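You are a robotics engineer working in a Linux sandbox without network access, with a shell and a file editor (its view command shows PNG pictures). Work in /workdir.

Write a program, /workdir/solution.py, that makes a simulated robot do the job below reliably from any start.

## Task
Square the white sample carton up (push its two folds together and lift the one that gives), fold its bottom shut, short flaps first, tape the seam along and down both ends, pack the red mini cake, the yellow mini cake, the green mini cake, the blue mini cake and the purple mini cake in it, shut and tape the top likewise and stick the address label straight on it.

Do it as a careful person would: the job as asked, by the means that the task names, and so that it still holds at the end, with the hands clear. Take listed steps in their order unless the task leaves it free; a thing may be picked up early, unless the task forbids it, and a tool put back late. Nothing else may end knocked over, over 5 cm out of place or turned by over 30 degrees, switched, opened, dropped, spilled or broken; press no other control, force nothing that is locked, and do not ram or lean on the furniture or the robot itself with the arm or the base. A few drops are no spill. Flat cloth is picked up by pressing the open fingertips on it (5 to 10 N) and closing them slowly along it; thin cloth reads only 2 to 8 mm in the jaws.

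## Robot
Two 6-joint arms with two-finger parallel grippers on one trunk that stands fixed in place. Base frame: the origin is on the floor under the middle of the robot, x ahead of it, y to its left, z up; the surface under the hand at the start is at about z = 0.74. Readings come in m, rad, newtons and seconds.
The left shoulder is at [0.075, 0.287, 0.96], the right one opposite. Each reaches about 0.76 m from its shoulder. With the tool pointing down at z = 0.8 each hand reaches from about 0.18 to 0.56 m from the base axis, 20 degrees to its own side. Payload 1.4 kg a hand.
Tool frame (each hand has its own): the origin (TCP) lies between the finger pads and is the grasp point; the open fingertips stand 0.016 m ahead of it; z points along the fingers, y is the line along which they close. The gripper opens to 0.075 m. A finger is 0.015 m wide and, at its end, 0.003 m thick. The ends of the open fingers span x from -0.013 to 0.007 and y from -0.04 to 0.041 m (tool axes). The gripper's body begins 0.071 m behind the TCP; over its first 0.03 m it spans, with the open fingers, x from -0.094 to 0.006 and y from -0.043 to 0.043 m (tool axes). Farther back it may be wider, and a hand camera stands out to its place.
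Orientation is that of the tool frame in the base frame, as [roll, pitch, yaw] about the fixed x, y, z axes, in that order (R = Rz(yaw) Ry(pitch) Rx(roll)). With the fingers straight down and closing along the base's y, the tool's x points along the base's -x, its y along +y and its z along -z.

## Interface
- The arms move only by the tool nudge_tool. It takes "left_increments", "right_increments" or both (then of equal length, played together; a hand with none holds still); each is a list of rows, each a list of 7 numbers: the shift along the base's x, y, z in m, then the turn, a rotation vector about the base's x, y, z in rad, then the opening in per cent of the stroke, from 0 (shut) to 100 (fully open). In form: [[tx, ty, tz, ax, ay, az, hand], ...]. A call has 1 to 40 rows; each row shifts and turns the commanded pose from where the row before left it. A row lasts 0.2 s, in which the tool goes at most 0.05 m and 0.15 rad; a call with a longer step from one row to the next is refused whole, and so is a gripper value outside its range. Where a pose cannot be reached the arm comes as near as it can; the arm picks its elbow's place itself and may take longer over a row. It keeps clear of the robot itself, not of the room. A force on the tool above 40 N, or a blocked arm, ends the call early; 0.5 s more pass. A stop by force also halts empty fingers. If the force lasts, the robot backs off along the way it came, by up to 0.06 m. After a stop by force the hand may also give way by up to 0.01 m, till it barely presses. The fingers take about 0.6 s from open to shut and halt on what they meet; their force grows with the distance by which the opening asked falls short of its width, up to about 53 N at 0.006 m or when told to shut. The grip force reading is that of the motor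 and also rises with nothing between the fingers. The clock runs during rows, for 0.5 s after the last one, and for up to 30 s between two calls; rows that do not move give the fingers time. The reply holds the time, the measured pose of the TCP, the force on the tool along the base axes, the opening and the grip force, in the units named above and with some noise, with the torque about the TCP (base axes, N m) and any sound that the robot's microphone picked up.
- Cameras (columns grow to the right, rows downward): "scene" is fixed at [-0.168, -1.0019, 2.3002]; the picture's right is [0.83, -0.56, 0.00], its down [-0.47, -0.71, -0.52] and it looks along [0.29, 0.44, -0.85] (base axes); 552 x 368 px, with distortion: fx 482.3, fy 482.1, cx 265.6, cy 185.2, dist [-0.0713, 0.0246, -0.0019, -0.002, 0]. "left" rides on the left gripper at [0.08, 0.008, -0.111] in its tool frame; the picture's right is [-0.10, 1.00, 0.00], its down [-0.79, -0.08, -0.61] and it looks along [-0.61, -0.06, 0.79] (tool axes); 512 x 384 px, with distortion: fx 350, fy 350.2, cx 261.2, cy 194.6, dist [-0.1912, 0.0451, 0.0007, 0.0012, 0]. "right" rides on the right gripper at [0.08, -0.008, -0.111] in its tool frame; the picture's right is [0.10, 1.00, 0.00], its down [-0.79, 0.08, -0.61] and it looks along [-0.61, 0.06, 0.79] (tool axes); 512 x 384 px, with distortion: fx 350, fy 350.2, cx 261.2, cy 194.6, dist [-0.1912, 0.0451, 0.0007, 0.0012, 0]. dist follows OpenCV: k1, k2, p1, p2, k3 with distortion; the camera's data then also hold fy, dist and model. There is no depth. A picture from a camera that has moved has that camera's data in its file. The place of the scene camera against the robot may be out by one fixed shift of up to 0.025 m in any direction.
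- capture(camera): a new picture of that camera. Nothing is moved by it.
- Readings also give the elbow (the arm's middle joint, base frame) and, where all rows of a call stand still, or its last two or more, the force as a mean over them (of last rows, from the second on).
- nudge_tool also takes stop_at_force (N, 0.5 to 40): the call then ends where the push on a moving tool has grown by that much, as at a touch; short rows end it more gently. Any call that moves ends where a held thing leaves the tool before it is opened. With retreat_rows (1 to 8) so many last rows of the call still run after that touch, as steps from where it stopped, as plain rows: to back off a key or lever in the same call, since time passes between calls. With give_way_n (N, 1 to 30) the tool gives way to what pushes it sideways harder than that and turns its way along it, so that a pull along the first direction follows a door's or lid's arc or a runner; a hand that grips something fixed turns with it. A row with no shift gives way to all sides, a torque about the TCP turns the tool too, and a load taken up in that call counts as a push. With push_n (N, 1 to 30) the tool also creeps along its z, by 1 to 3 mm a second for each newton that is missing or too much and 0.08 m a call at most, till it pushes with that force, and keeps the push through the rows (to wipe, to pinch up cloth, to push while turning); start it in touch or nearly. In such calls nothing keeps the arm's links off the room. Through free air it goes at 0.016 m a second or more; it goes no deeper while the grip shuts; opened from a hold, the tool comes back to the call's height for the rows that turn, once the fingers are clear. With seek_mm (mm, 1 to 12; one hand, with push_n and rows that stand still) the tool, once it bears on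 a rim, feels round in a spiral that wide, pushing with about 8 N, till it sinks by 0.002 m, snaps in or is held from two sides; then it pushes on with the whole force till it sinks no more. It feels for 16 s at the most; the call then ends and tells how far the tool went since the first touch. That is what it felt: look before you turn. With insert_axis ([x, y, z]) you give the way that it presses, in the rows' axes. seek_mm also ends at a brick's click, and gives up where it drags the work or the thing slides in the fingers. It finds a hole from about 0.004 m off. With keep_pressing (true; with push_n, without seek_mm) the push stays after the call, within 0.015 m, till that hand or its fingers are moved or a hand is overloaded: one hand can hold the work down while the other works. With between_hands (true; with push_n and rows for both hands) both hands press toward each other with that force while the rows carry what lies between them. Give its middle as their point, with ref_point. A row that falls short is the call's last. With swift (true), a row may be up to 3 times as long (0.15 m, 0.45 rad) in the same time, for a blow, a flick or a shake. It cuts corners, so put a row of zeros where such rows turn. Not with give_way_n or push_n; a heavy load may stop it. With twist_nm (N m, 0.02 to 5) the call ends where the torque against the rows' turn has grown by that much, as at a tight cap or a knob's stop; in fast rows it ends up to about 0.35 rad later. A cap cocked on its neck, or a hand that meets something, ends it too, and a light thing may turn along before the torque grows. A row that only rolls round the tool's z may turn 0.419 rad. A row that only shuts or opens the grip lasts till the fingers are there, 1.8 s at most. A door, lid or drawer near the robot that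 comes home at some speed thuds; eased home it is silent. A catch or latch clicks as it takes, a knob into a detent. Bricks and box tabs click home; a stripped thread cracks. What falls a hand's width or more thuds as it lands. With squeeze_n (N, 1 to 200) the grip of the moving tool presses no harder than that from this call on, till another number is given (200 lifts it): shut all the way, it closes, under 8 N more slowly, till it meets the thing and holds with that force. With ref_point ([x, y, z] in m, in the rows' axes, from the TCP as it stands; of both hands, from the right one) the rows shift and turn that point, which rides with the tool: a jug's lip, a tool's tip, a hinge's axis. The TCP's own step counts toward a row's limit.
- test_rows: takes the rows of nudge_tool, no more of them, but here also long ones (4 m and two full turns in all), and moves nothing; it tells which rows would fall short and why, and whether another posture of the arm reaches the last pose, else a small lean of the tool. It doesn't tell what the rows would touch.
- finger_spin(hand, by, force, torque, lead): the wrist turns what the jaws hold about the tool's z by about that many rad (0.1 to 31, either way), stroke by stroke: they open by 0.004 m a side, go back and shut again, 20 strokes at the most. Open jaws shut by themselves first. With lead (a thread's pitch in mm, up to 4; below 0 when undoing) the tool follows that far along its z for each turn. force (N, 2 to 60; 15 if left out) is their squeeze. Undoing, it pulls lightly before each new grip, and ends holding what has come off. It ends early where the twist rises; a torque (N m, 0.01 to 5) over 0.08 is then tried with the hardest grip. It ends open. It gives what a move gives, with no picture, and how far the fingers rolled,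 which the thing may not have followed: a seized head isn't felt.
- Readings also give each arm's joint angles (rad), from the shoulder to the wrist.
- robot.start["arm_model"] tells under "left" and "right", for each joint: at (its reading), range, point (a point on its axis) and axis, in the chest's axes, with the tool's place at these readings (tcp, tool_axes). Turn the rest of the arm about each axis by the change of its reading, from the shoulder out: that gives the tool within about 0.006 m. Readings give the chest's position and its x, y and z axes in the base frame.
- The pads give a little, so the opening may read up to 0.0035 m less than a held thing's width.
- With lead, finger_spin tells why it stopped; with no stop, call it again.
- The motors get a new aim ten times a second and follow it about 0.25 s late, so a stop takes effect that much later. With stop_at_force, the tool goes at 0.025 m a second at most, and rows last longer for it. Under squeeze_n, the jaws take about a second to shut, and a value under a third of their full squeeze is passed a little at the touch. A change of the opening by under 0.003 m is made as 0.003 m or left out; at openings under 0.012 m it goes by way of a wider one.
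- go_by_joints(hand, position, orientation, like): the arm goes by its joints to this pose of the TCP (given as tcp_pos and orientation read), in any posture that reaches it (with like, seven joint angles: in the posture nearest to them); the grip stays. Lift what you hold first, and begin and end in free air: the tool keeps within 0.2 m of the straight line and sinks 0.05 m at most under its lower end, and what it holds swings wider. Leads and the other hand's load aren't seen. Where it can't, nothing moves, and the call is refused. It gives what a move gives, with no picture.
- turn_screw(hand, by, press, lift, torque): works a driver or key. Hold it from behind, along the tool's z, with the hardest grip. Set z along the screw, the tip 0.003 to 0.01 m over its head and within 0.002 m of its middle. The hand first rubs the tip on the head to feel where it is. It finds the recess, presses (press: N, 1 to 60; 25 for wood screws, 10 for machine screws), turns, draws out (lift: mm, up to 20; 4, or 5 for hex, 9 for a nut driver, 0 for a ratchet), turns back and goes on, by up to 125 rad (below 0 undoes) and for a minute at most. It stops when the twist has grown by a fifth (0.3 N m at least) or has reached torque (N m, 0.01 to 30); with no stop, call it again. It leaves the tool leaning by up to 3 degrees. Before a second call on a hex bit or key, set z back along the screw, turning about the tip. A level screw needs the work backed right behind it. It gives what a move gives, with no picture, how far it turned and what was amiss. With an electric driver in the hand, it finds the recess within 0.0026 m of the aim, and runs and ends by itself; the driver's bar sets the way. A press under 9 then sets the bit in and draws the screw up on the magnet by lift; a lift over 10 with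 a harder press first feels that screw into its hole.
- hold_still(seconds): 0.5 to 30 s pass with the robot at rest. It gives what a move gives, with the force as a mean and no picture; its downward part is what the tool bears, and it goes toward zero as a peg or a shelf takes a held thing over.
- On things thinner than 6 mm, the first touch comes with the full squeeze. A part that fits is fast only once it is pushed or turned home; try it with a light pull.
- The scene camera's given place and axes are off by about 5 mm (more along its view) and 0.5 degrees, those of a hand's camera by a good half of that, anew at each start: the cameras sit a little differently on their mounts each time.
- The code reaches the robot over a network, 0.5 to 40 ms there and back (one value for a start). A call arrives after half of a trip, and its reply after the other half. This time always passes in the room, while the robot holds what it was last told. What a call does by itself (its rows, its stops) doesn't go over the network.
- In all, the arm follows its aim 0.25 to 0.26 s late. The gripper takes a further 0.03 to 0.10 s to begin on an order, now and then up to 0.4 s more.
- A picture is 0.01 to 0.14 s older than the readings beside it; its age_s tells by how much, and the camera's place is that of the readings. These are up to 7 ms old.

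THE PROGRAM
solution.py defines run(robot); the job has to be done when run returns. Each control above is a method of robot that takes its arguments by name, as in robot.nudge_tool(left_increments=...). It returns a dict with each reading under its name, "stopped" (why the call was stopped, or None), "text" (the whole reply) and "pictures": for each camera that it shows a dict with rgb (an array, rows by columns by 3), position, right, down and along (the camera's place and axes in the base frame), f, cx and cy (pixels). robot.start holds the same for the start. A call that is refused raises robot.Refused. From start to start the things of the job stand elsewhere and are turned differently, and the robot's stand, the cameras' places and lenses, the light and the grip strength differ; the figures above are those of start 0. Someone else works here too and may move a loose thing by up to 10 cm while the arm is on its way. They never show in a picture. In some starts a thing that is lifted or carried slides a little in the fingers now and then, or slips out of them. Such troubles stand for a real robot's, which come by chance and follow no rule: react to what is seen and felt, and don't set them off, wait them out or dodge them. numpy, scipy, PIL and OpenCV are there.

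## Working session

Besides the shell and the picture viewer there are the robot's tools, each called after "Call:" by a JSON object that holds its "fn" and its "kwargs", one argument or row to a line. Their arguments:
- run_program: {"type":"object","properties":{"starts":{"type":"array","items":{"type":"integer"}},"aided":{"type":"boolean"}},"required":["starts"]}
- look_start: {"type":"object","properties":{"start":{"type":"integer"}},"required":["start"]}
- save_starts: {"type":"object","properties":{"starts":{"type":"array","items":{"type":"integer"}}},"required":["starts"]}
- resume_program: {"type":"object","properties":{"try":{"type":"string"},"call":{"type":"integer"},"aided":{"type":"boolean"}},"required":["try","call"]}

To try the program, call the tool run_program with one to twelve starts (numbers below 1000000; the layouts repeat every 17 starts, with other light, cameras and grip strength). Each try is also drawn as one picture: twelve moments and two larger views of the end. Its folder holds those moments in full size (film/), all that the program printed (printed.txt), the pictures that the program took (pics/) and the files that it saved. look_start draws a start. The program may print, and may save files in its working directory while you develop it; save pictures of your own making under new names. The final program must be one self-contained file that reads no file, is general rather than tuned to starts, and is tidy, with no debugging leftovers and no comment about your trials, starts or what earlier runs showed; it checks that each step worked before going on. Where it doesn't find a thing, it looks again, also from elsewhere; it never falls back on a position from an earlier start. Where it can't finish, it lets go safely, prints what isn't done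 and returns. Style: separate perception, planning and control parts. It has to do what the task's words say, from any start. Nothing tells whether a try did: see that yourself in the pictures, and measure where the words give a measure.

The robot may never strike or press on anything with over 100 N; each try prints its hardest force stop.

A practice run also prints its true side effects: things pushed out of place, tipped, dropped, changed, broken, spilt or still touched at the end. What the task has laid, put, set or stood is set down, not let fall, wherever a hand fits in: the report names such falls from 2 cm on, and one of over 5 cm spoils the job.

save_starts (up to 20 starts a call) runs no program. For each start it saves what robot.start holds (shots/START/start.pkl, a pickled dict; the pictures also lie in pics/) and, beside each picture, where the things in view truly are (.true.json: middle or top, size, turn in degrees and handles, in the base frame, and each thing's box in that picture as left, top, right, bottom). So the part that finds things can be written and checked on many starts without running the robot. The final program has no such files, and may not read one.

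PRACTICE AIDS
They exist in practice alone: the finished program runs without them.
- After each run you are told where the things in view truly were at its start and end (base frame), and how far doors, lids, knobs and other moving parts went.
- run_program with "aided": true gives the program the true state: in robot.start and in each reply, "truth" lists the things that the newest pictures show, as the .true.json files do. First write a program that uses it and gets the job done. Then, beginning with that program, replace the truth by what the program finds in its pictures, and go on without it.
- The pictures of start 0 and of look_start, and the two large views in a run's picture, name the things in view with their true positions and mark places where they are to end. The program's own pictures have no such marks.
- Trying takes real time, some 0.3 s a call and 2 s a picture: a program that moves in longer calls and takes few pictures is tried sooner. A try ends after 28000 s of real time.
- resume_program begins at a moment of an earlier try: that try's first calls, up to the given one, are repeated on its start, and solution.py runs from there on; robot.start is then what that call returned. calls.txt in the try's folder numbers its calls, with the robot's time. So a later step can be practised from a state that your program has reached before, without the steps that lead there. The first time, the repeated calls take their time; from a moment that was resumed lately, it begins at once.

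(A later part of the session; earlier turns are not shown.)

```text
truly, at the start (base frame, m): white sample carton middle [0.462, -0.197, 0.742], turned -88.0 degrees; mini cake middle [0.514, 0.272, 0.76], turned 101.0 degrees; white sample carton inside top [0.418, -0.198, 0.828], turned -88.0 degrees; mini cake middle [0.533, 0.008, 0.76], turned -174.0 degrees; mini cake middle [0.452, 0.108, 0.76], turned -46.0 degrees; mini cake middle [0.412, 0.203, 0.76], turned 156.0 degrees; address label middle [0.631, 0.082, 0.815], turned -91.0 degrees; white sample carton right bottom flap middle [0.378, -0.404, 0.745], turned to -0.0 degrees (shut 90.0, open 0.0); white sample carton back bottom flap middle [0.373, -0.369, 0.752], turned to 0.0 degrees (shut 90.0, open 0.0); white sample carton back wall middle [0.467, -0.366, 0.752], turned to 178.0 degrees (shut 90.0, open 0.0); white sample carton front bottom flap middle [0.369, -0.199, 0.742], turned to 0.0 degrees (shut 90.0, open 0.0); label feeder middle [0.657, 0.082, 0.777], turned -91.0 degrees; white sample carton back top flap middle [0.561, -0.364, 0.752], turned to 0.0 degrees (shut 90.0, open 0.0); white sample carton left bottom flap middle [0.372, -0.164, 0.749], turned to 0.0 degrees (shut 90.0, open 0.0); red tape gun middle [0.593, -0.584, 0.769], turned 13.0 degrees; white sample carton left wall middle [0.462, -0.162, 0.749], turned to 2.0 degrees (shut 90.0, open 0.0)
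truly, at the end (base frame, m): white sample carton middle [0.526, -0.168, 0.792], turned -53.0 degrees; address label middle [0.444, -0.21, 0.845], turned -142.0 degrees; white sample carton back top flap middle [0.421, -0.246, 0.843], turned to 90.2 degrees (shut 90.0, open 0.0); white sample carton back wall middle [0.386, -0.272, 0.792], turned to 89.8 degrees (shut 90.0, open 0.0); white sample carton right top flap middle [0.504, -0.283, 0.839], turned to 90.0 degrees (shut 90.0, open 0.0); white sample carton left top flap middle [0.408, -0.157, 0.839], turned to 89.9 degrees (shut 90.0, open 0.0); white sample carton right wall middle [0.529, -0.317, 0.792], turned to 90.2 degrees (shut 90.0, open 0.0); white sample carton front top flap middle [0.491, -0.194, 0.843], turned to 90.1 degrees (shut 90.0, open 0.0)
truly, parts that move: white sample carton right bottom flap turns from 90 (shut) to 0 (open) degrees: -0 at the start, -0 to 150.7 on the way, 89.7 at the end; white sample carton back bottom flap turns from 90 (shut) to 0 (open) degrees: 0 at the start, -43 to 90.3 on the way, 90 at the end; white sample carton back wall turns from 90 (shut) to 0 (open) degrees: 178 at the start, 45 to 178 on the way, 89.8 at the end; white sample carton front bottom flap turns from 90 (shut) to 0 (open) degrees: 0 at the start, -53.3 to 90.3 on the way, 90 at the end; white sample carton back top flap turns from 90 (shut) to 0 (open) degrees: 0 at the start, -53.1 to 90.3 on the way, 90.2 at the end; white sample carton left bottom flap turns from 90 (shut) to 0 (open) degrees: 0 at the start, -0.3 to 103.4 on the way, 89.7 at the end; white sample carton left wall turns from 90 (shut) to 0 (open) degrees: 2 at the start, 2 to 135 on the way, 90.2 at the end; white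 sample carton left top flap turns from 90 (shut) to 0 (open) degrees: 0 at the start, -0.8 to 103.1 on the way, 89.9 at the end
The carton is packed, taped and labelled.

start 399: the program ran to its end; ended at 1346 s after 774 calls; force stops 0; side effects: none; picture: runs/106_start399/film.png
truly, at the start (base frame, m): white sample carton middle [0.396, -0.335, 0.742], turned -112.0 degrees; mini cake middle [0.322, 0.082, 0.76], turned -167.0 degrees; white sample carton inside top [0.355, -0.318, 0.828], turned -112.0 degrees; mini cake middle [0.431, 0.119, 0.76], turned -127.0 degrees; mini cake middle [0.339, -0.095, 0.76], turned -124.0 degrees; mini cake middle [0.41, 0.03, 0.76], turned -85.0 degrees; mini cake middle [0.506, -0.151, 0.76], turned 79.0 degrees; address label middle [0.577, 0.021, 0.815], turned -122.0 degrees; white sample carton left bottom flap middle [0.327, -0.268, 0.749], turned to 0.0 degrees (shut 90.0, open 0.0); white sample carton front bottom flap middle [0.31, -0.299, 0.742], turned to 0.0 degrees (shut 90.0, open 0.0); white sample carton left wall middle [0.41, -0.302, 0.749], turned to 2.0 degrees (shut 90.0, open 0.0); white sample carton back bottom flap middle [0.245, -0.456, 0.752], turned to 0.0 degrees (shut 90.0, open 0.0); white sample carton left top flap middle [0.493, -0.336, 0.749], turned to 0.0 degrees (shut 90.0, open 0.0); white sample carton front top flap middle [0.483, -0.37, 0.742], turned to 0.0 degrees (shut 90.0, open 0.0); white sample carton back wall middle [0.332, -0.492, 0.752], turned to 178.0 degrees (shut 90.0, open 0.0); white sample carton back top flap middle [0.419, -0.527, 0.752], turned to 0.0 degrees (shut 90.0, open 0.0)
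truly, at the end (base frame, m): white sample carton middle [0.511, -0.17, 0.792], turned -53.0 degrees; address label middle [0.432, -0.21, 0.845], turned -142.0 degrees; white sample carton back top flap middle [0.407, -0.248, 0.843], turned to 90.2 degrees (shut 90.0, open 0.0); white sample carton back wall middle [0.372, -0.274, 0.792], turned to 90.1 degrees (shut 90.0, open 0.0); white sample carton right top flap middle [0.489, -0.285, 0.839], turned to 90.0 degrees (shut 90.0, open 0.0); white sample carton left top flap middle [0.395, -0.159, 0.839], turned to 90.0 degrees (shut 90.0, open 0.0); white sample carton right wall middle [0.515, -0.32, 0.792], turned to 89.9 degrees (shut 90.0, open 0.0); white sample carton front top flap middle [0.477, -0.196, 0.843], turned to 90.2 degrees (shut 90.0, open 0.0); red tape gun middle [0.362, -0.715, 0.769], turned -4.0 degrees
truly, parts that move: white sample carton left bottom flap turns from 90 (shut) to 0 (open) degrees: 0 at the start, -0.7 to 100.8 on the way, 89.7 at the end; white sample carton front bottom flap turns from 90 (shut) to 0 (open) degrees: 0 at the start, -52.7 to 90.3 on the way, 90 at the end; white sample carton left wall turns from 90 (shut) to 0 (open) degrees: 2 at the start, 2 to 135 on the way, 89.9 at the end; white sample carton back bottom flap turns from 90 (shut) to 0 (open) degrees: 0 at the start, -43.3 to 90.3 on the way, 90 at the end; white sample carton left top flap turns from 90 (shut) to 0 (open) degrees: 0 at the start, 0 to 99.8 on the way, 90 at the end; white sample carton front top flap turns from 90 (shut) to 0 (open) degrees: 0 at the start, -52.6 to 90.3 on the way, 90.2 at the end; white sample carton back wall turns from 90 (shut) to 0 (open) degrees: 178 at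 the start, 45 to 178 on the way, 90.1 at the end; white sample carton back top flap turns from 90 (shut) to 0 (open) degrees: 0 at the start, -52.3 to 90.3 on the way, 90.2 at the end
The carton is packed, taped and labelled.

start 400: the program ran to its end; ended at 1299 s after 719 calls; force stops 0; side effects: none; picture: runs/106_start400/film.png
truly, at the start (base frame, m): white sample carton middle [0.408, -0.235, 0.742], turned -82.0 degrees; mini cake middle [0.455, 0.237, 0.76], turned 4.0 degrees; white sample carton inside top [0.364, -0.242, 0.828], turned -82.0 degrees; mini cake middle [0.386, 0.041, 0.76], turned -41.0 degrees; mini cake middle [0.357, -0.054, 0.76], turned -102.0 degrees; mini cake middle [0.361, 0.155, 0.76], turned -80.0 degrees; mini cake middle [0.557, -0.014, 0.76], turned 79.0 degrees; address label middle [0.567, 0.132, 0.815], turned -62.0 degrees; white sample carton left bottom flap middle [0.315, -0.213, 0.749], turned to 0.0 degrees (shut 90.0, open 0.0); white sample carton left wall middle [0.404, -0.201, 0.749], turned to 2.0 degrees (shut 90.0, open 0.0); white sample carton front bottom flap middle [0.315, -0.248, 0.742], turned to 0.0 degrees (shut 90.0, open 0.0); white sample carton left top flap middle [0.493, -0.188, 0.749], turned to 0.0 degrees (shut 90.0, open 0.0); white sample carton front top flap middle [0.501, -0.222, 0.742], turned to 0.0 degrees (shut 90.0, open 0.0); white sample carton back bottom flap middle [0.339, -0.417, 0.752], turned to 0.0 degrees (shut 90.0, open 0.0); white sample carton back wall middle [0.432, -0.404, 0.752], turned to 178.0 degrees (shut 90.0, open 0.0); white sample carton right bottom flap middle [0.348, -0.451, 0.745], turned to -0.0 degrees (shut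 90.0, open 0.0)
truly, at the end (base frame, m): white sample carton middle [0.523, -0.166, 0.792], turned -53.0 degrees; address label middle [0.444, -0.205, 0.845], turned -142.0 degrees; white sample carton back top flap middle [0.418, -0.243, 0.843], turned to 90.2 degrees (shut 90.0, open 0.0); white sample carton back wall middle [0.384, -0.269, 0.792], turned to 90.0 degrees (shut 90.0, open 0.0); white sample carton right top flap middle [0.5, -0.28, 0.839], turned to 89.9 degrees (shut 90.0, open 0.0); white sample carton left top flap middle [0.407, -0.154, 0.839], turned to 89.9 degrees (shut 90.0, open 0.0); white sample carton right wall middle [0.526, -0.315, 0.792], turned to 90.0 degrees (shut 90.0, open 0.0); white sample carton front top flap middle [0.489, -0.191, 0.843], turned to 90.2 degrees (shut 90.0, open 0.0)
truly, parts that move: white sample carton left bottom flap turns from 90 (shut) to 0 (open) degrees: 0 at the start, 0 to 101.6 on the way, 89.7 at the end; white sample carton left wall turns from 90 (shut) to 0 (open) degrees: 2 at the start, 2 to 135 on the way, 90 at the end; white sample carton front bottom flap turns from 90 (shut) to 0 (open) degrees: 0 at the start, -53.3 to 90.3 on the way, 90 at the end; white sample carton left top flap turns from 90 (shut) to 0 (open) degrees: 0 at the start, -0.4 to 99.8 on the way, 89.9 at the end; white sample carton front top flap turns from 90 (shut) to 0 (open) degrees: 0 at the start, -52.1 to 90.3 on the way, 90.2 at the end; white sample carton back bottom flap turns from 90 (shut) to 0 (open) degrees: 0 at the start, -42.4 to 90.3 on the way, 90 at the end; white sample carton back wall turns from 90 (shut) to 0 (open) degrees: 178 at the start, 45 to 178 on the way, 90 at the end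; white sample carton right bottom flap turns from 90 (shut) to 0 (open) degrees: -0 at the start, -0.1 to 150.6 on the way, 89.7 at the end
The carton is packed, taped and labelled.

start 401: the program ran to its end; ended at 1368 s after 798 calls; force stops 0; side effects: none; picture: runs/106_start401/film.png
truly, at the start (base frame, m): white sample carton middle [0.434, -0.293, 0.742], turned -46.0 degrees; mini cake middle [0.266, 0.2, 0.76], turned 76.0 degrees; white sample carton inside top [0.402, -0.324, 0.828], turned -46.0 degrees; mini cake middle [0.264, 0.007, 0.76], turned 45.0 degrees; mini cake middle [0.364, -0.081, 0.76], turned -24.0 degrees; mini cake middle [0.468, 0.163, 0.76], turned 174.0 degrees; mini cake middle [0.428, 0.062, 0.76], turned -34.0 degrees; address label middle [0.558, 0.041, 0.815], turned -101.0 degrees; white sample carton left wall middle [0.409, -0.268, 0.749], turned to 2.0 degrees (shut 90.0, open 0.0); white sample carton left top flap middle [0.474, -0.206, 0.749], turned to 0.0 degrees (shut 90.0, open 0.0); white sample carton left bottom flap middle [0.345, -0.331, 0.749], turned to 0.0 degrees (shut 90.0, open 0.0); white sample carton front top flap middle [0.501, -0.228, 0.742], turned to 0.0 degrees (shut 90.0, open 0.0); white sample carton front bottom flap middle [0.366, -0.359, 0.742], turned to 0.0 degrees (shut 90.0, open 0.0); white sample carton back wall middle [0.552, -0.415, 0.752], turned to 178.0 degrees (shut 90.0, open 0.0); label feeder middle [0.584, 0.036, 0.777], turned -101.0 degrees; white sample carton back top flap middle [0.619, -0.35, 0.752], turned to 0.0 degrees (shut 90.0, open 0.0)
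truly, at the end (base frame, m): white sample carton middle [0.513, -0.164, 0.792], turned -53.0 degrees; address label middle [0.433, -0.206, 0.845], turned -141.0 degrees; white sample carton back top flap middle [0.409, -0.242, 0.843], turned to 90.2 degrees (shut 90.0, open 0.0); white sample carton back wall middle [0.374, -0.268, 0.792], turned to 90.0 degrees (shut 90.0, open 0.0); white sample carton right top flap middle [0.491, -0.279, 0.839], turned to 90.0 degrees (shut 90.0, open 0.0); white sample carton left top flap middle [0.396, -0.153, 0.839], turned to 90.0 degrees (shut 90.0, open 0.0); white sample carton right wall middle [0.517, -0.313, 0.792], turned to 90.0 degrees (shut 90.0, open 0.0); white sample carton front top flap middle [0.478, -0.19, 0.843], turned to 90.2 degrees (shut 90.0, open 0.0); white sample carton left wall middle [0.37, -0.119, 0.792], turned to 90.0 degrees (shut 90.0, open 0.0)
truly, parts that move: white sample carton left wall turns from 90 (shut) to 0 (open) degrees: 2 at the start, 2 to 135 on the way, 90 at the end; white sample carton left top flap turns from 90 (shut) to 0 (open) degrees: 0 at the start, -0.8 to 103.3 on the way, 90 at the end; white sample carton left bottom flap turns from 90 (shut) to 0 (open) degrees: 0 at the start, -0.3 to 102.9 on the way, 89.7 at the end; white sample carton front top flap turns from 90 (shut) to 0 (open) degrees: 0 at the start, -52.1 to 90.3 on the way, 90.2 at the end; white sample carton front bottom flap turns from 90 (shut) to 0 (open) degrees: 0 at the start, -53.5 to 90.3 on the way, 90 at the end; white sample carton back wall turns from 90 (shut) to 0 (open) degrees: 178 at the start, 45 to 178 on the way, 90 at the end; white sample carton back top flap turns from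 90 (shut) to 0 (open) degrees: 0 at the start, -52.1 to 90.3 on the way, 90.2 at the end; white sample carton back bottom flap turns from 90 (shut) to 0 (open) degrees: 0 at the start, -43 to 90.3 on the way, 90 at the end
The carton is packed, taped and labelled.

start 405: the program ran to its end; ended at 1407 s after 783 calls; force stops 0; side effects: none; picture: runs/106_start405/film.png
truly, at the start (base frame, m): white sample carton middle [0.502, -0.12, 0.742], turned -71.0 degrees; mini cake middle [0.448, 0.067, 0.76], turned 42.0 degrees; white sample carton inside top [0.46, -0.134, 0.828], turned -71.0 degrees; mini cake middle [0.576, 0.317, 0.76], turned 179.0 degrees; mini cake middle [0.388, 0.172, 0.76], turned -175.0 degrees; mini cake middle [0.41, 0.265, 0.76], turned 33.0 degrees; mini cake middle [0.536, 0.11, 0.76], turned -46.0 degrees; address label middle [0.689, 0.163, 0.815], turned -47.0 degrees; white sample carton left bottom flap middle [0.406, -0.116, 0.749], turned to 0.0 degrees (shut 90.0, open 0.0); white sample carton front bottom flap middle [0.413, -0.15, 0.742], turned to 0.0 degrees (shut 90.0, open 0.0); white sample carton left wall middle [0.491, -0.087, 0.749], turned to 2.0 degrees (shut 90.0, open 0.0); white sample carton left top flap middle [0.576, -0.058, 0.749], turned to 0.0 degrees (shut 90.0, open 0.0); white sample carton back bottom flap middle [0.468, -0.311, 0.752], turned to 0.0 degrees (shut 90.0, open 0.0); white sample carton front top flap middle [0.591, -0.09, 0.742], turned to 0.0 degrees (shut 90.0, open 0.0); white sample carton back wall middle [0.557, -0.281, 0.752], turned to 178.0 degrees (shut 90.0, open 0.0); label feeder middle [0.708, 0.181, 0.777], turned -47.0 degrees
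truly, at the end (base frame, m): white sample carton middle [0.53, -0.17, 0.792], turned -53.0 degrees; address label middle [0.448, -0.209, 0.845], turned -142.0 degrees; white sample carton back top flap middle [0.426, -0.249, 0.843], turned to 90.2 degrees (shut 90.0, open 0.0); white sample carton back wall middle [0.392, -0.275, 0.792], turned to 90.3 degrees (shut 90.0, open 0.0); white sample carton right top flap middle [0.508, -0.285, 0.839], turned to 90.0 degrees (shut 90.0, open 0.0); white sample carton left top flap middle [0.414, -0.159, 0.839], turned to 90.0 degrees (shut 90.0, open 0.0); white sample carton right wall middle [0.534, -0.32, 0.792], turned to 89.7 degrees (shut 90.0, open 0.0); white sample carton front top flap middle [0.496, -0.196, 0.843], turned to 90.2 degrees (shut 90.0, open 0.0)
truly, parts that move: white sample carton left bottom flap turns from 90 (shut) to 0 (open) degrees: 0 at the start, -0.4 to 104.3 on the way, 89.7 at the end; white sample carton front bottom flap turns from 90 (shut) to 0 (open) degrees: 0 at the start, -53.4 to 90.3 on the way, 90 at the end; white sample carton left wall turns from 90 (shut) to 0 (open) degrees: 2 at the start, 2 to 135 on the way, 89.7 at the end; white sample carton left top flap turns from 90 (shut) to 0 (open) degrees: 0 at the start, -2.1 to 103.1 on the way, 90 at the end; white sample carton back bottom flap turns from 90 (shut) to 0 (open) degrees: 0 at the start, -52.2 to 90.3 on the way, 90 at the end; white sample carton front top flap turns from 90 (shut) to 0 (open) degrees: 0 at the start, -43.1 to 90.3 on the way, 90.2 at the end; white sample carton back wall turns from 90 (shut) to 0 (open) degrees: 178 at the start, 45 to 178 on the way, 90.3 at the end; white sample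 carton back top flap turns from 90 (shut) to 0 (open) degrees: 0 at the start, -53 to 90.3 on the way, 90.2 at the end
The carton is packed, taped and labelled.

start 406: the program ran to its end; ended at 1282 s after 721 calls; force stops 0; side effects: none; picture: runs/106_start406/film.png
truly, at the start (base frame, m): white sample carton middle [0.312, -0.197, 0.742], turned -97.0 degrees; mini cake middle [0.332, 0.266, 0.76], turned -66.0 degrees; white sample carton inside top [0.268, -0.191, 0.828], turned -97.0 degrees; mini cake middle [0.253, -0.013, 0.76], turned -125.0 degrees; mini cake middle [0.227, 0.13, 0.76], turned 151.0 degrees; mini cake middle [0.362, 0.134, 0.76], turned -94.0 degrees; mini cake middle [0.359, 0.034, 0.76], turned -30.0 degrees; address label middle [0.463, 0.167, 0.815], turned -81.0 degrees; white sample carton left wall middle [0.316, -0.162, 0.749], turned to 2.0 degrees (shut 90.0, open 0.0); white sample carton left top flap middle [0.406, -0.173, 0.749], turned to 0.0 degrees (shut 90.0, open 0.0); white sample carton front top flap middle [0.405, -0.208, 0.742], turned to 0.0 degrees (shut 90.0, open 0.0); white sample carton left bottom flap middle [0.227, -0.151, 0.749], turned to 0.0 degrees (shut 90.0, open 0.0); white sample carton front bottom flap middle [0.219, -0.185, 0.742], turned to 0.0 degrees (shut 90.0, open 0.0); label feeder middle [0.489, 0.171, 0.777], turned -81.0 degrees; white sample carton back wall middle [0.291, -0.365, 0.752], turned to 178.0 degrees (shut 90.0, open 0.0); white sample carton back top flap middle [0.385, -0.377, 0.752], turned to 0.0 degrees (shut 90.0, open 0.0)
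truly, at the end (base frame, m): white sample carton middle [0.518, -0.164, 0.792], turned -53.0 degrees; address label middle [0.439, -0.205, 0.845], turned -142.0 degrees; white sample carton back top flap middle [0.414, -0.243, 0.843], turned to 90.2 degrees (shut 90.0, open 0.0); white sample carton back wall middle [0.38, -0.27, 0.792], turned to 90.1 degrees (shut 90.0, open 0.0); white sample carton right top flap middle [0.497, -0.28, 0.839], turned to 90.0 degrees (shut 90.0, open 0.0); white sample carton left top flap middle [0.402, -0.155, 0.839], turned to 90.0 degrees (shut 90.0, open 0.0); white sample carton right wall middle [0.523, -0.314, 0.792], turned to 89.9 degrees (shut 90.0, open 0.0); white sample carton front top flap middle [0.484, -0.191, 0.843], turned to 90.2 degrees (shut 90.0, open 0.0); red tape gun middle [0.51, -0.54, 0.769], turned 1.0 degrees
truly, parts that move: white sample carton left wall turns from 90 (shut) to 0 (open) degrees: 2 at the start, 2 to 135 on the way, 89.9 at the end; white sample carton left top flap turns from 90 (shut) to 0 (open) degrees: 0 at the start, -0.4 to 100.8 on the way, 90 at the end; white sample carton front top flap turns from 90 (shut) to 0 (open) degrees: 0 at the start, -52.3 to 90.3 on the way, 90.2 at the end; white sample carton left bottom flap turns from 90 (shut) to 0 (open) degrees: 0 at the start, 0 to 102.6 on the way, 89.7 at the end; white sample carton front bottom flap turns from 90 (shut) to 0 (open) degrees: 0 at the start, -53.3 to 90.3 on the way, 90 at the end; white sample carton back wall turns from 90 (shut) to 0 (open) degrees: 178 at the start, 45 to 178 on the way, 90.1 at the end; white sample carton back top flap turns from 90 (shut) to 0 (open) degrees: 0 at the start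, -52.6 to 90.3 on the way, 90.2 at the end; white sample carton right wall turns from 90 (shut) to 0 (open) degrees: 2 at the start, 2 to 135 on the way, 89.9 at the end
The carton is packed, taped and labelled.

start 407: the program ran to its end; ended at 1404 s after 772 calls; force stops 0; side effects: none; picture: runs/106_start407/film.png
truly, at the start (base frame, m): white sample carton middle [0.49, -0.29, 0.742], turned -87.0 degrees; mini cake middle [0.456, 0.11, 0.76], turned -114.0 degrees; white sample carton inside top [0.446, -0.292, 0.828], turned -87.0 degrees; mini cake middle [0.398, -0.107, 0.76], turned -101.0 degrees; mini cake middle [0.483, 0.245, 0.76], turned -121.0 degrees; mini cake middle [0.393, 0.022, 0.76], turned -87.0 degrees; mini cake middle [0.512, -0.111, 0.76], turned 98.0 degrees; address label middle [0.589, 0.03, 0.815], turned -69.0 degrees; white sample carton left bottom flap middle [0.398, -0.26, 0.749], turned to 0.0 degrees (shut 90.0, open 0.0); white sample carton front bottom flap middle [0.396, -0.295, 0.742], turned to 0.0 degrees (shut 90.0, open 0.0); white sample carton left wall middle [0.488, -0.255, 0.749], turned to 2.0 degrees (shut 90.0, open 0.0); label feeder middle [0.613, 0.039, 0.777], turned -69.0 degrees; white sample carton left top flap middle [0.578, -0.249, 0.749], turned to 0.0 degrees (shut 90.0, open 0.0); white sample carton back bottom flap middle [0.407, -0.465, 0.752], turned to 0.0 degrees (shut 90.0, open 0.0); white sample carton front top flap middle [0.584, -0.284, 0.742], turned to 0.0 degrees (shut 90.0, open 0.0); white sample carton back wall middle [0.5, -0.459, 0.752], turned to 178.0 degrees (shut 90.0, open 0.0)
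truly, at the end (base frame, m): white sample carton middle [0.523, -0.165, 0.792], turned -53.0 degrees; address label middle [0.445, -0.209, 0.845], turned -142.0 degrees; white sample carton back top flap middle [0.419, -0.244, 0.843], turned to 90.2 degrees (shut 90.0, open 0.0); white sample carton back wall middle [0.385, -0.27, 0.792], turned to 90.1 degrees (shut 90.0, open 0.0); white sample carton right top flap middle [0.502, -0.28, 0.839], turned to 90.0 degrees (shut 90.0, open 0.0); white sample carton left top flap middle [0.407, -0.154, 0.839], turned to 90.0 degrees (shut 90.0, open 0.0); white sample carton right wall middle [0.528, -0.314, 0.792], turned to 89.9 degrees (shut 90.0, open 0.0); white sample carton front top flap middle [0.489, -0.191, 0.843], turned to 90.2 degrees (shut 90.0, open 0.0)
truly, parts that move: white sample carton left bottom flap turns from 90 (shut) to 0 (open) degrees: 0 at the start, -1.8 to 103.1 on the way, 89.7 at the end; white sample carton front bottom flap turns from 90 (shut) to 0 (open) degrees: 0 at the start, -53.6 to 90.3 on the way, 90 at the end; white sample carton left wall turns from 90 (shut) to 0 (open) degrees: 2 at the start, 2 to 135 on the way, 89.9 at the end; white sample carton left top flap turns from 90 (shut) to 0 (open) degrees: 0 at the start, -0.7 to 101.1 on the way, 90 at the end; white sample carton back bottom flap turns from 90 (shut) to 0 (open) degrees: 0 at the start, -42.7 to 90.3 on the way, 90 at the end; white sample carton front top flap turns from 90 (shut) to 0 (open) degrees: 0 at the start, -42.9 to 90.3 on the way, 90.2 at the end; white sample carton back wall turns from 90 (shut) to 0 (open) degrees: 178 at the start, 45 to 178 on the way, 90.1 at the end; white sample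 carton right bottom flap turns from 90 (shut) to 0 (open) degrees: -0 at the start, -0.1 to 149.9 on the way, 89.7 at the end
The carton is packed, taped and labelled.

start 408: the program ran to its end; ended at 1302 s after 702 calls; force stops 0; side effects: none; picture: runs/106_start408/film.png
truly, at the start (base frame, m): white sample carton middle [0.352, -0.234, 0.742], turned -110.0 degrees; mini cake middle [0.302, 0.277, 0.76], turned -38.0 degrees; white sample carton inside top [0.311, -0.218, 0.828], turned -110.0 degrees; mini cake middle [0.262, 0.041, 0.76], turned -45.0 degrees; mini cake middle [0.376, -0.052, 0.76], turned 84.0 degrees; mini cake middle [0.437, 0.163, 0.76], turned -39.0 degrees; mini cake middle [0.333, 0.132, 0.76], turned -127.0 degrees; address label middle [0.555, -0.042, 0.815], turned -113.0 degrees; white sample carton left wall middle [0.365, -0.201, 0.749], turned to 2.0 degrees (shut 90.0, open 0.0); white sample carton left bottom flap middle [0.28, -0.17, 0.749], turned to 0.0 degrees (shut 90.0, open 0.0); white sample carton front bottom flap middle [0.264, -0.201, 0.742], turned to 0.0 degrees (shut 90.0, open 0.0); white sample carton left top flap middle [0.449, -0.232, 0.749], turned to 0.0 degrees (shut 90.0, open 0.0); white sample carton front top flap middle [0.44, -0.267, 0.742], turned to 0.0 degrees (shut 90.0, open 0.0); white sample carton back wall middle [0.293, -0.393, 0.752], turned to 178.0 degrees (shut 90.0, open 0.0); white sample carton back bottom flap middle [0.205, -0.36, 0.752], turned to 0.0 degrees (shut 90.0, open 0.0); white sample carton back top flap middle [0.381, -0.426, 0.752], turned to 0.0 degrees (shut 90.0, open 0.0)
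truly, at the end (base frame, m): white sample carton middle [0.508, -0.171, 0.792], turned -54.0 degrees; address label middle [0.432, -0.209, 0.845], turned -142.0 degrees; white sample carton back top flap middle [0.405, -0.25, 0.843], turned to 90.2 degrees (shut 90.0, open 0.0); white sample carton back wall middle [0.37, -0.276, 0.792], turned to 91.0 degrees (shut 90.0, open 0.0); white sample carton right top flap middle [0.485, -0.287, 0.839], turned to 89.9 degrees (shut 90.0, open 0.0); red tape gun middle [0.398, -0.651, 0.769], turned 2.0 degrees; white sample carton left top flap middle [0.393, -0.16, 0.839], turned to 89.9 degrees (shut 90.0, open 0.0); white sample carton right wall middle [0.511, -0.322, 0.792], turned to 89.0 degrees (shut 90.0, open 0.0); white sample carton front top flap middle [0.474, -0.197, 0.843], turned to 90.0 degrees (shut 90.0, open 0.0)
truly, parts that move: white sample carton left wall turns from 90 (shut) to 0 (open) degrees: 2 at the start, 2 to 135 on the way, 89 at the end; white sample carton left bottom flap turns from 90 (shut) to 0 (open) degrees: 0 at the start, 0 to 100 on the way, 89.7 at the end; white sample carton front bottom flap turns from 90 (shut) to 0 (open) degrees: 0 at the start, -53.5 to 90.3 on the way, 90 at the end; white sample carton left top flap turns from 90 (shut) to 0 (open) degrees: 0 at the start, -0.5 to 101.4 on the way, 89.9 at the end; white sample carton front top flap turns from 90 (shut) to 0 (open) degrees: 0 at the start, -52.4 to 90.3 on the way, 90 at the end; white sample carton back wall turns from 90 (shut) to 0 (open) degrees: 178 at the start, 45 to 178 on the way, 91 at the end; white sample carton back bottom flap turns from 90 (shut) to 0 (open) degrees: 0 at the start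, -42.3 to 90.3 on the way, 90 at the end; white sample carton back top flap turns from 90 (shut) to 0 (open) degrees: 0 at the start, -53 to 90.3 on the way, 90.2 at the end
The carton is packed, taped and labelled.

start 409: the program ran to its end; ended at 1448 s after 807 calls; force stops 0; side effects: none; picture: runs/106_start409/film.png
truly, at the start (base frame, m): white sample carton middle [0.523, -0.15, 0.742], turned -87.0 degrees; mini cake middle [0.572, 0.283, 0.76], turned 4.0 degrees; white sample carton inside top [0.479, -0.153, 0.828], turned -87.0 degrees; mini cake middle [0.436, 0.159, 0.76], turned -23.0 degrees; mini cake middle [0.446, 0.062, 0.76], turned -95.0 degrees; mini cake middle [0.595, 0.198, 0.76], turned -27.0 degrees; mini cake middle [0.588, 0.034, 0.76], turned -5.0 degrees; address label middle [0.712, 0.004, 0.815], turned -69.0 degrees; white sample carton left bottom flap middle [0.431, -0.12, 0.749], turned to 0.0 degrees (shut 90.0, open 0.0); white sample carton front bottom flap middle [0.429, -0.156, 0.742], turned to 0.0 degrees (shut 90.0, open 0.0); white sample carton left wall middle [0.521, -0.115, 0.749], turned to 2.0 degrees (shut 90.0, open 0.0); white sample carton back bottom flap middle [0.439, -0.325, 0.752], turned to 0.0 degrees (shut 90.0, open 0.0); white sample carton left top flap middle [0.611, -0.11, 0.749], turned to 0.0 degrees (shut 90.0, open 0.0); white sample carton back wall middle [0.532, -0.32, 0.752], turned to 178.0 degrees (shut 90.0, open 0.0); white sample carton front top flap middle [0.617, -0.145, 0.742], turned to 0.0 degrees (shut 90.0, open 0.0); white sample carton back top flap middle [0.626, -0.315, 0.752], turned to 0.0 degrees (shut 90.0, open 0.0)
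truly, at the end (base frame, m): white sample carton middle [0.522, -0.172, 0.792], turned -53.0 degrees; address label middle [0.435, -0.211, 0.845], turned -141.0 degrees; white sample carton back top flap middle [0.418, -0.251, 0.843], turned to 90.2 degrees (shut 90.0, open 0.0); white sample carton back wall middle [0.383, -0.277, 0.792], turned to 90.2 degrees (shut 90.0, open 0.0); white sample carton right top flap middle [0.5, -0.288, 0.839], turned to 90.0 degrees (shut 90.0, open 0.0); white sample carton left top flap middle [0.405, -0.162, 0.839], turned to 90.0 degrees (shut 90.0, open 0.0); white sample carton right wall middle [0.526, -0.322, 0.792], turned to 89.8 degrees (shut 90.0, open 0.0); white sample carton front top flap middle [0.487, -0.198, 0.843], turned to 90.2 degrees (shut 90.0, open 0.0)
truly, parts that move: white sample carton left bottom flap turns from 90 (shut) to 0 (open) degrees: 0 at the start, -0.8 to 103.6 on the way, 89.7 at the end; white sample carton front bottom flap turns from 90 (shut) to 0 (open) degrees: 0 at the start, -53.3 to 90.3 on the way, 90 at the end; white sample carton left wall turns from 90 (shut) to 0 (open) degrees: 2 at the start, 2 to 135 on the way, 89.8 at the end; white sample carton back bottom flap turns from 90 (shut) to 0 (open) degrees: 0 at the start, -52.9 to 90.3 on the way, 90 at the end; white sample carton left top flap turns from 90 (shut) to 0 (open) degrees: 0 at the start, 0 to 103.5 on the way, 90 at the end; white sample carton back wall turns from 90 (shut) to 0 (open) degrees: 178 at the start, 45 to 178 on the way, 90.2 at the end; white sample carton front top flap turns from 90 (shut) to 0 (open) degrees: 0 at the start, -42.9 to 90.3 on the way, 90.2 at the end; white sample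 carton back top flap turns from 90 (shut) to 0 (open) degrees: 0 at the start, -53 to 90.3 on the way, 90.2 at the end
The carton is packed, taped and labelled.
```

```bash
cd /workdir/dev; cat proof.py; ./py proof.py 106 /workdir/tmp/p1.png 395 396 397 398 399 400; ./py proof.py 106 /workdir/tmp/p2.png 401 405 406 407 408 409; ls /workdir/runs/106_start395 /workdir/runs/106_start395/film; ls /workdir/runs/106_start395/pics | wc -l
```

```text
"""proof.py RUN out starts...: per start: bottom taped (L,R), cakes inside, end (L,R), scene at the end"""
import sys,glob,cv2,numpy as np,os
run,out=sys.argv[1:3]; rows=[]
def five(f):
    im=cv2.imread(f).astype(np.float32); h,s,v=cv2.split(cv2.cvtColor(im/255,cv2.COLOR_BGR2HSV))
    return min((((np.abs((h-m+180)%360-180)<w)&(s>t)&(v>.15)).sum() for m,w,t in((0,14,.5),(50,9,.6),(100,30,.3),(225,18,.55),(300,28,.35))))
for s in sys.argv[3:]:
    d='/workdir/runs/%s_start%s'%(run,s); P=sorted(glob.glob(d+'/pics/*.png')); n=[int(os.path.basename(p).split('_')[0]) for p in P]
    T=[k for k in range(1,len(P)) if n[k]-n[k-1]>45]
    pairs=[k for k in range(len(P)-1) if 'left' in P[k] and n[k+1]==n[k]+1]
    packed=[k for k in pairs if T[0]<k<T[-1] and k-2 not in pairs and k-3 not in pairs and 10<n[k]-n[k-1]<17 and 5<n[k-1]-n[k-2]<13][-1]
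    fs=[P[T[0]],P[T[0]+1],max(P[packed:packed+2],key=five),P[pairs[-1]],P[pairs[-1]+1]]
    ims=[cv2.resize(cv2.imread(f),(288,216),interpolation=cv2.INTER_AREA) for f in fs]
    ims.append(cv2.resize(cv2.imread(sorted(glob.glob(d+'/film/*.png'))[-1]),(324,216),interpolation=cv2.INTER_AREA))
    for im,f in zip(ims,fs): cv2.putText(im,s+' '+os.path.basename(f)[:5],(3,14),0,.45,(255,0,255),1)
    rows.append(np.hstack(ims)); print(s,len(T),[n[k] for k in T])
cv2.imwrite(out,np.vstack(rows))
395 2 [370, 760]
396 2 [374, 805]
397 2 [354, 717]
398 2 [335, 765]
399 2 [366, 756]
400 2 [348, 699]
401 2 [383, 779]
405 2 [344, 763]
406 2 [346, 702]
407 2 [381, 756]
408 2 [337, 706]
409 2 [355, 789]
/workdir/runs/106_start395:
calls.txt
film
film.png
pics
printed.txt
solution.py

/workdir/runs/106_start395/film:
00_0s.png
01_36s.png
02_103s.png
03_151s.png
04_222s.png
05_317s.png
06_444s.png
07_631s.png
08_879s.png
09_1027s.png
10_1203s.png
11_1395s.png
226
```

View /workdir/tmp/p1.png

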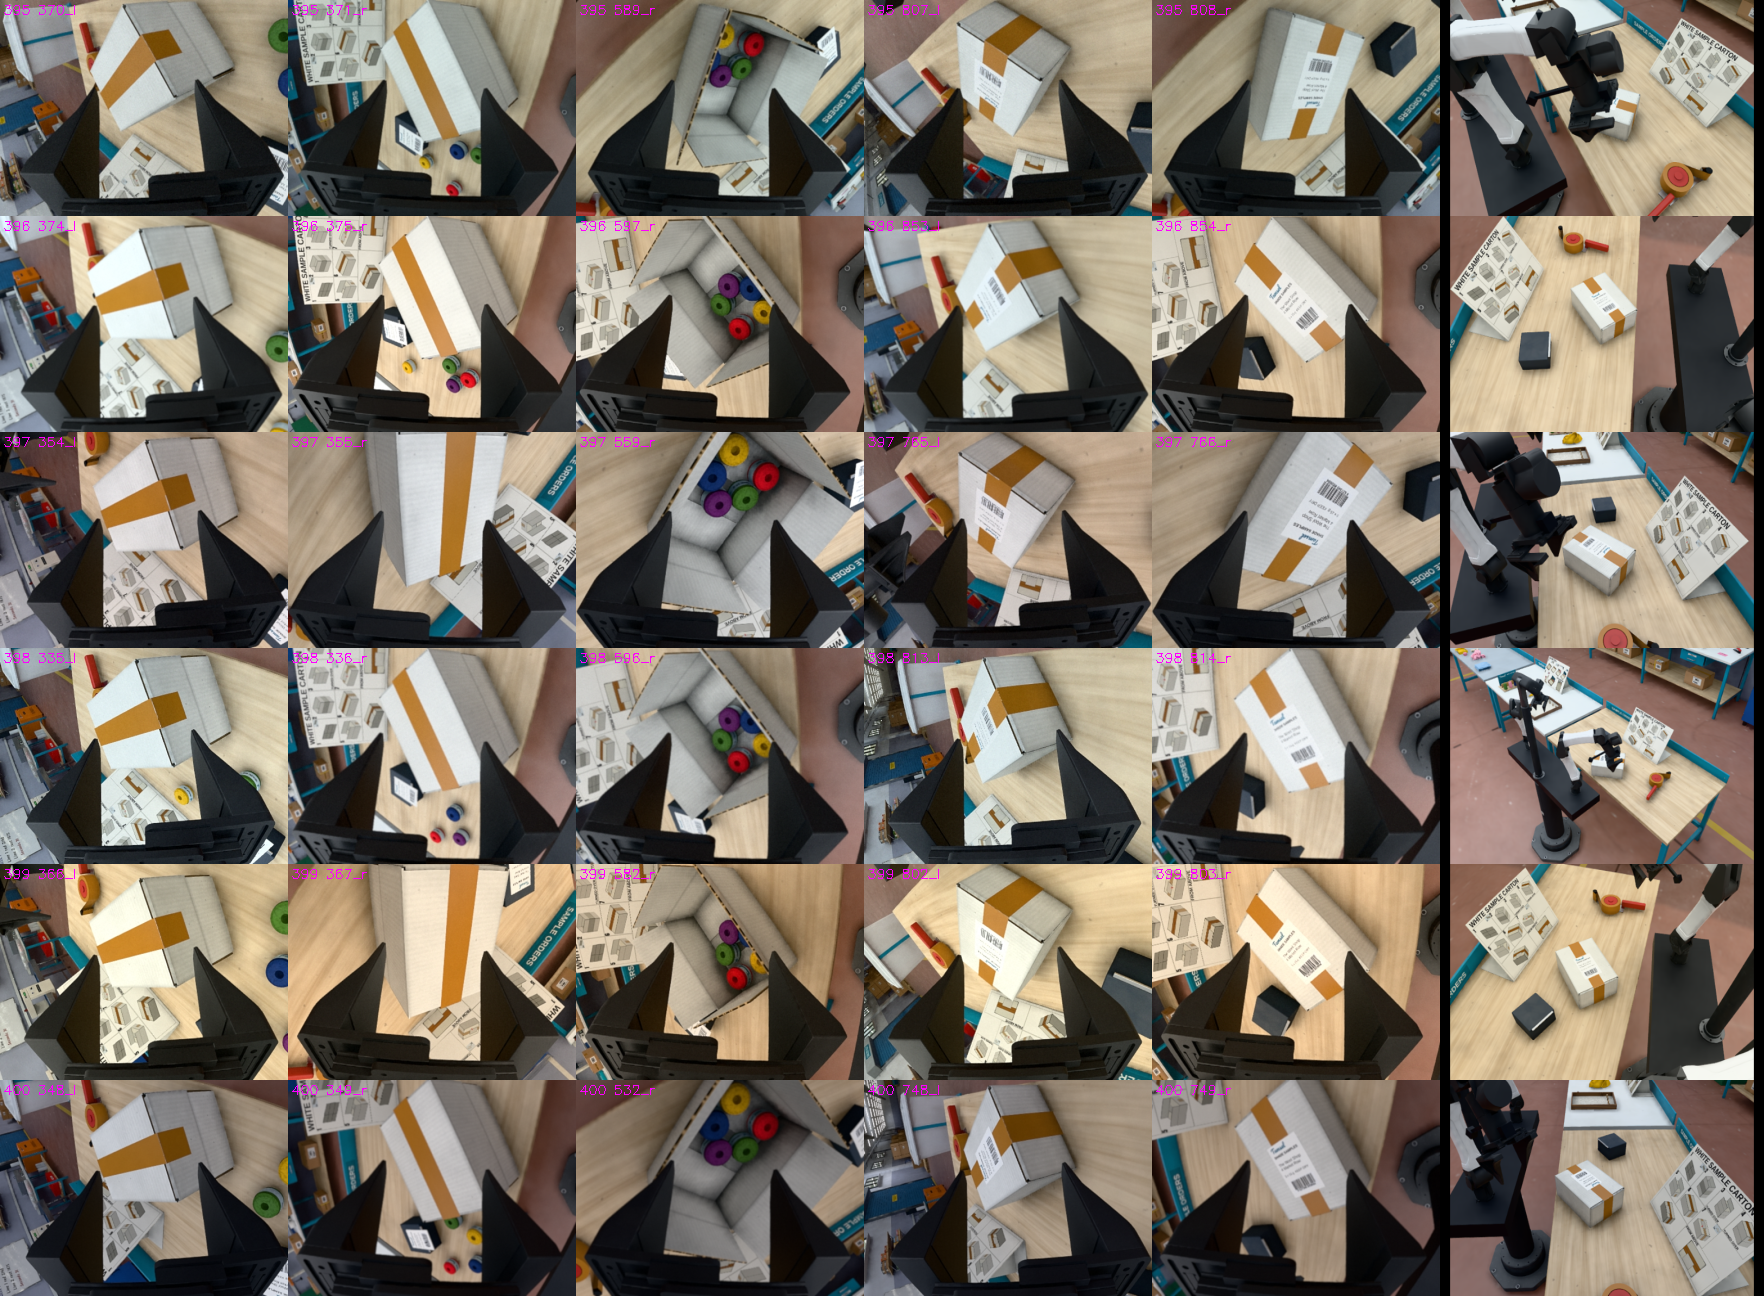

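View /workdir/tmp/p2.png

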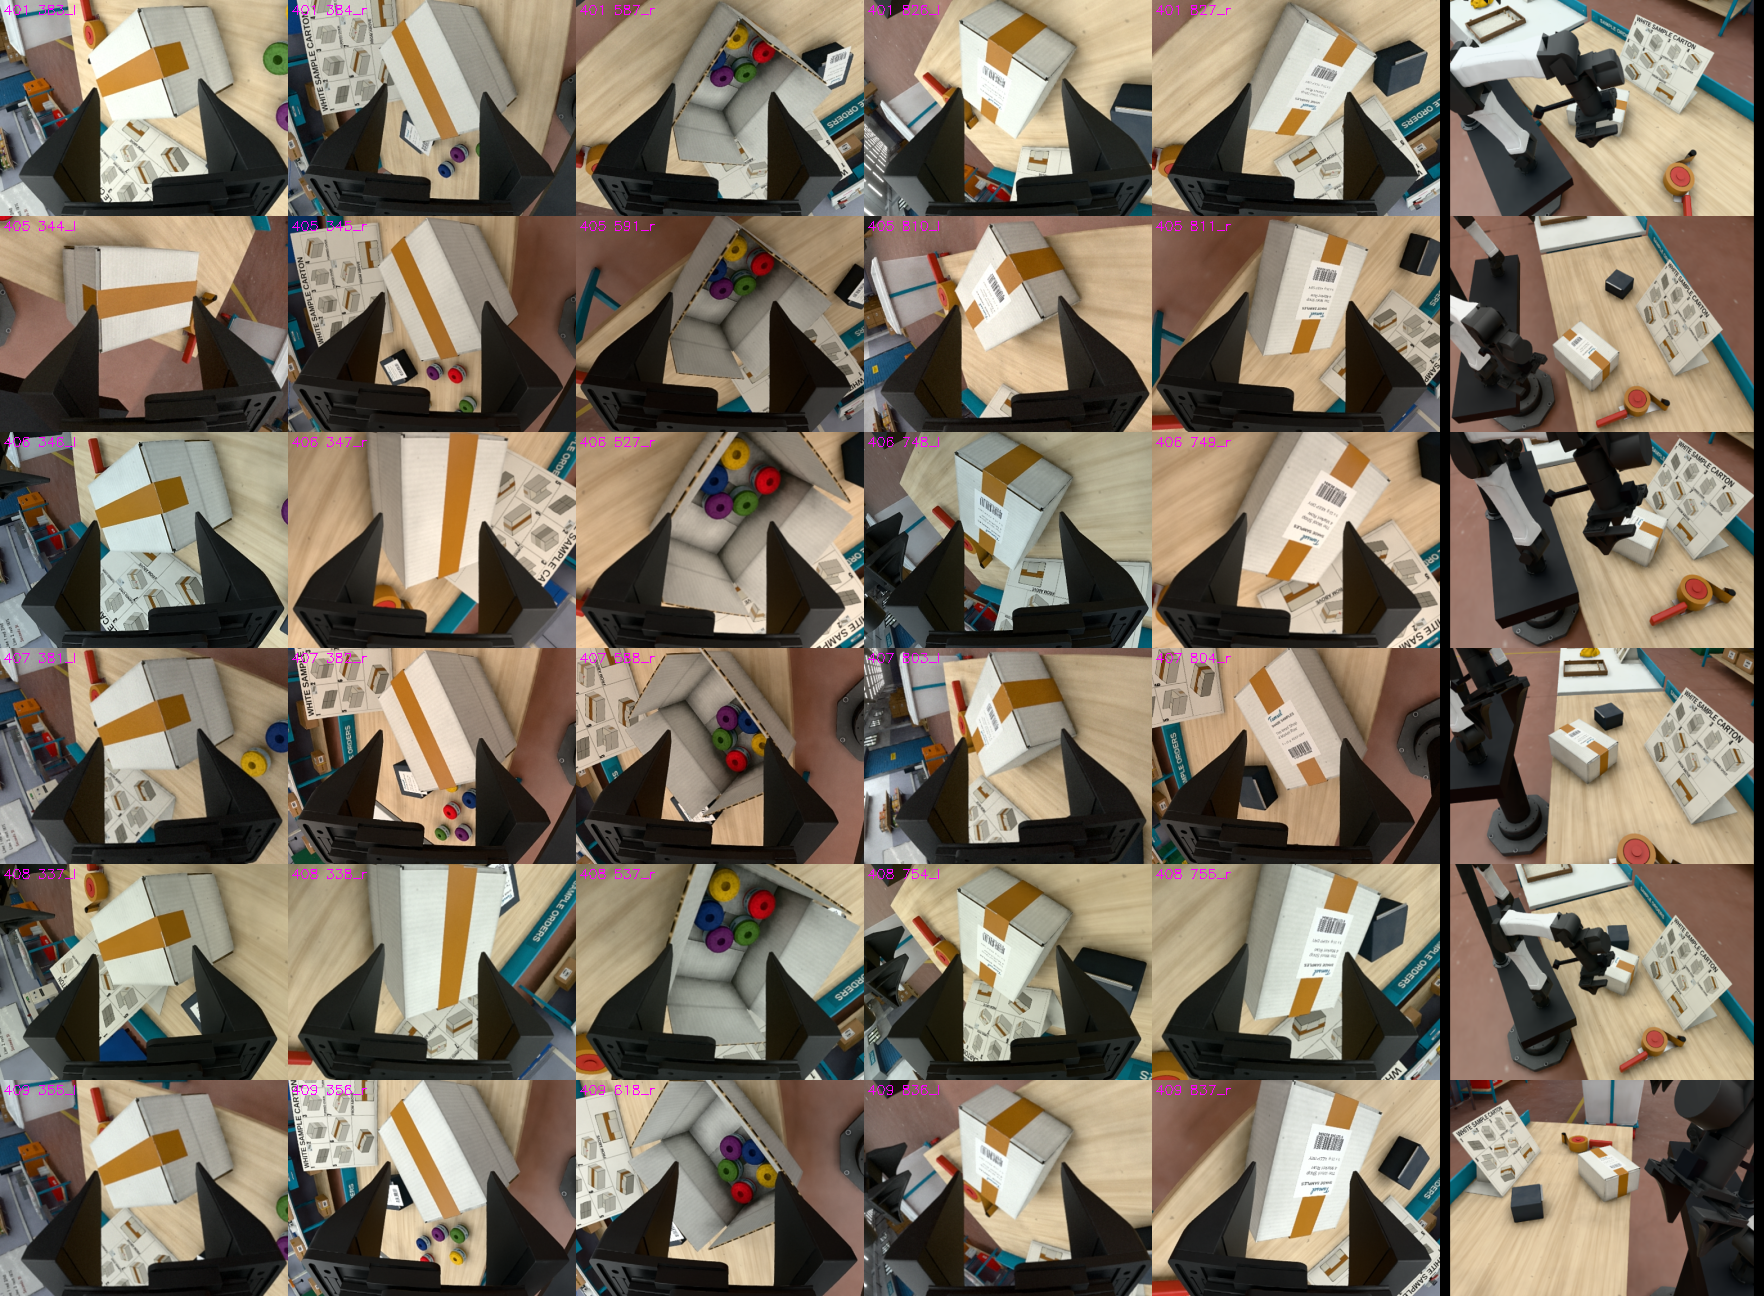

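```bash
cd /workdir/runs; head -5 106_start395/calls.txt | cut -c1-300; for d in 106_start*; do echo $d $(grep -ciE 'left the tool|thud|crack|blocked' $d/calls.txt) $(cat $d/printed.txt | tr '\n' '|'); done; cmp /workdir/solution.py /workdir/tmp/final_106.py && echo same
```

```text
1 2.6 s nudge_tool
2 3.9 s go_by_joints
3 5.0 s hold_still
4 5.0 s capture
5 6.5 s go_by_joints
106_start395 0 The carton is packed, taped and labelled.|
106_start396 0 Trouble: there is no room or reach to take the tape gun.|The carton is packed, taped and labelled.|
106_start397 0 The carton is packed, taped and labelled.|
106_start398 0 The carton is packed, taped and labelled.|
106_start399 0 The carton is packed, taped and labelled.|
106_start400 0 The carton is packed, taped and labelled.|
106_start401 0 The carton is packed, taped and labelled.|
106_start405 0 The carton is packed, taped and labelled.|
106_start406 0 The carton is packed, taped and labelled.|
106_start407 0 The carton is packed, taped and labelled.|
106_start408 0 The carton is packed, taped and labelled.|
106_start409 0 The carton is packed, taped and labelled.|
same
```

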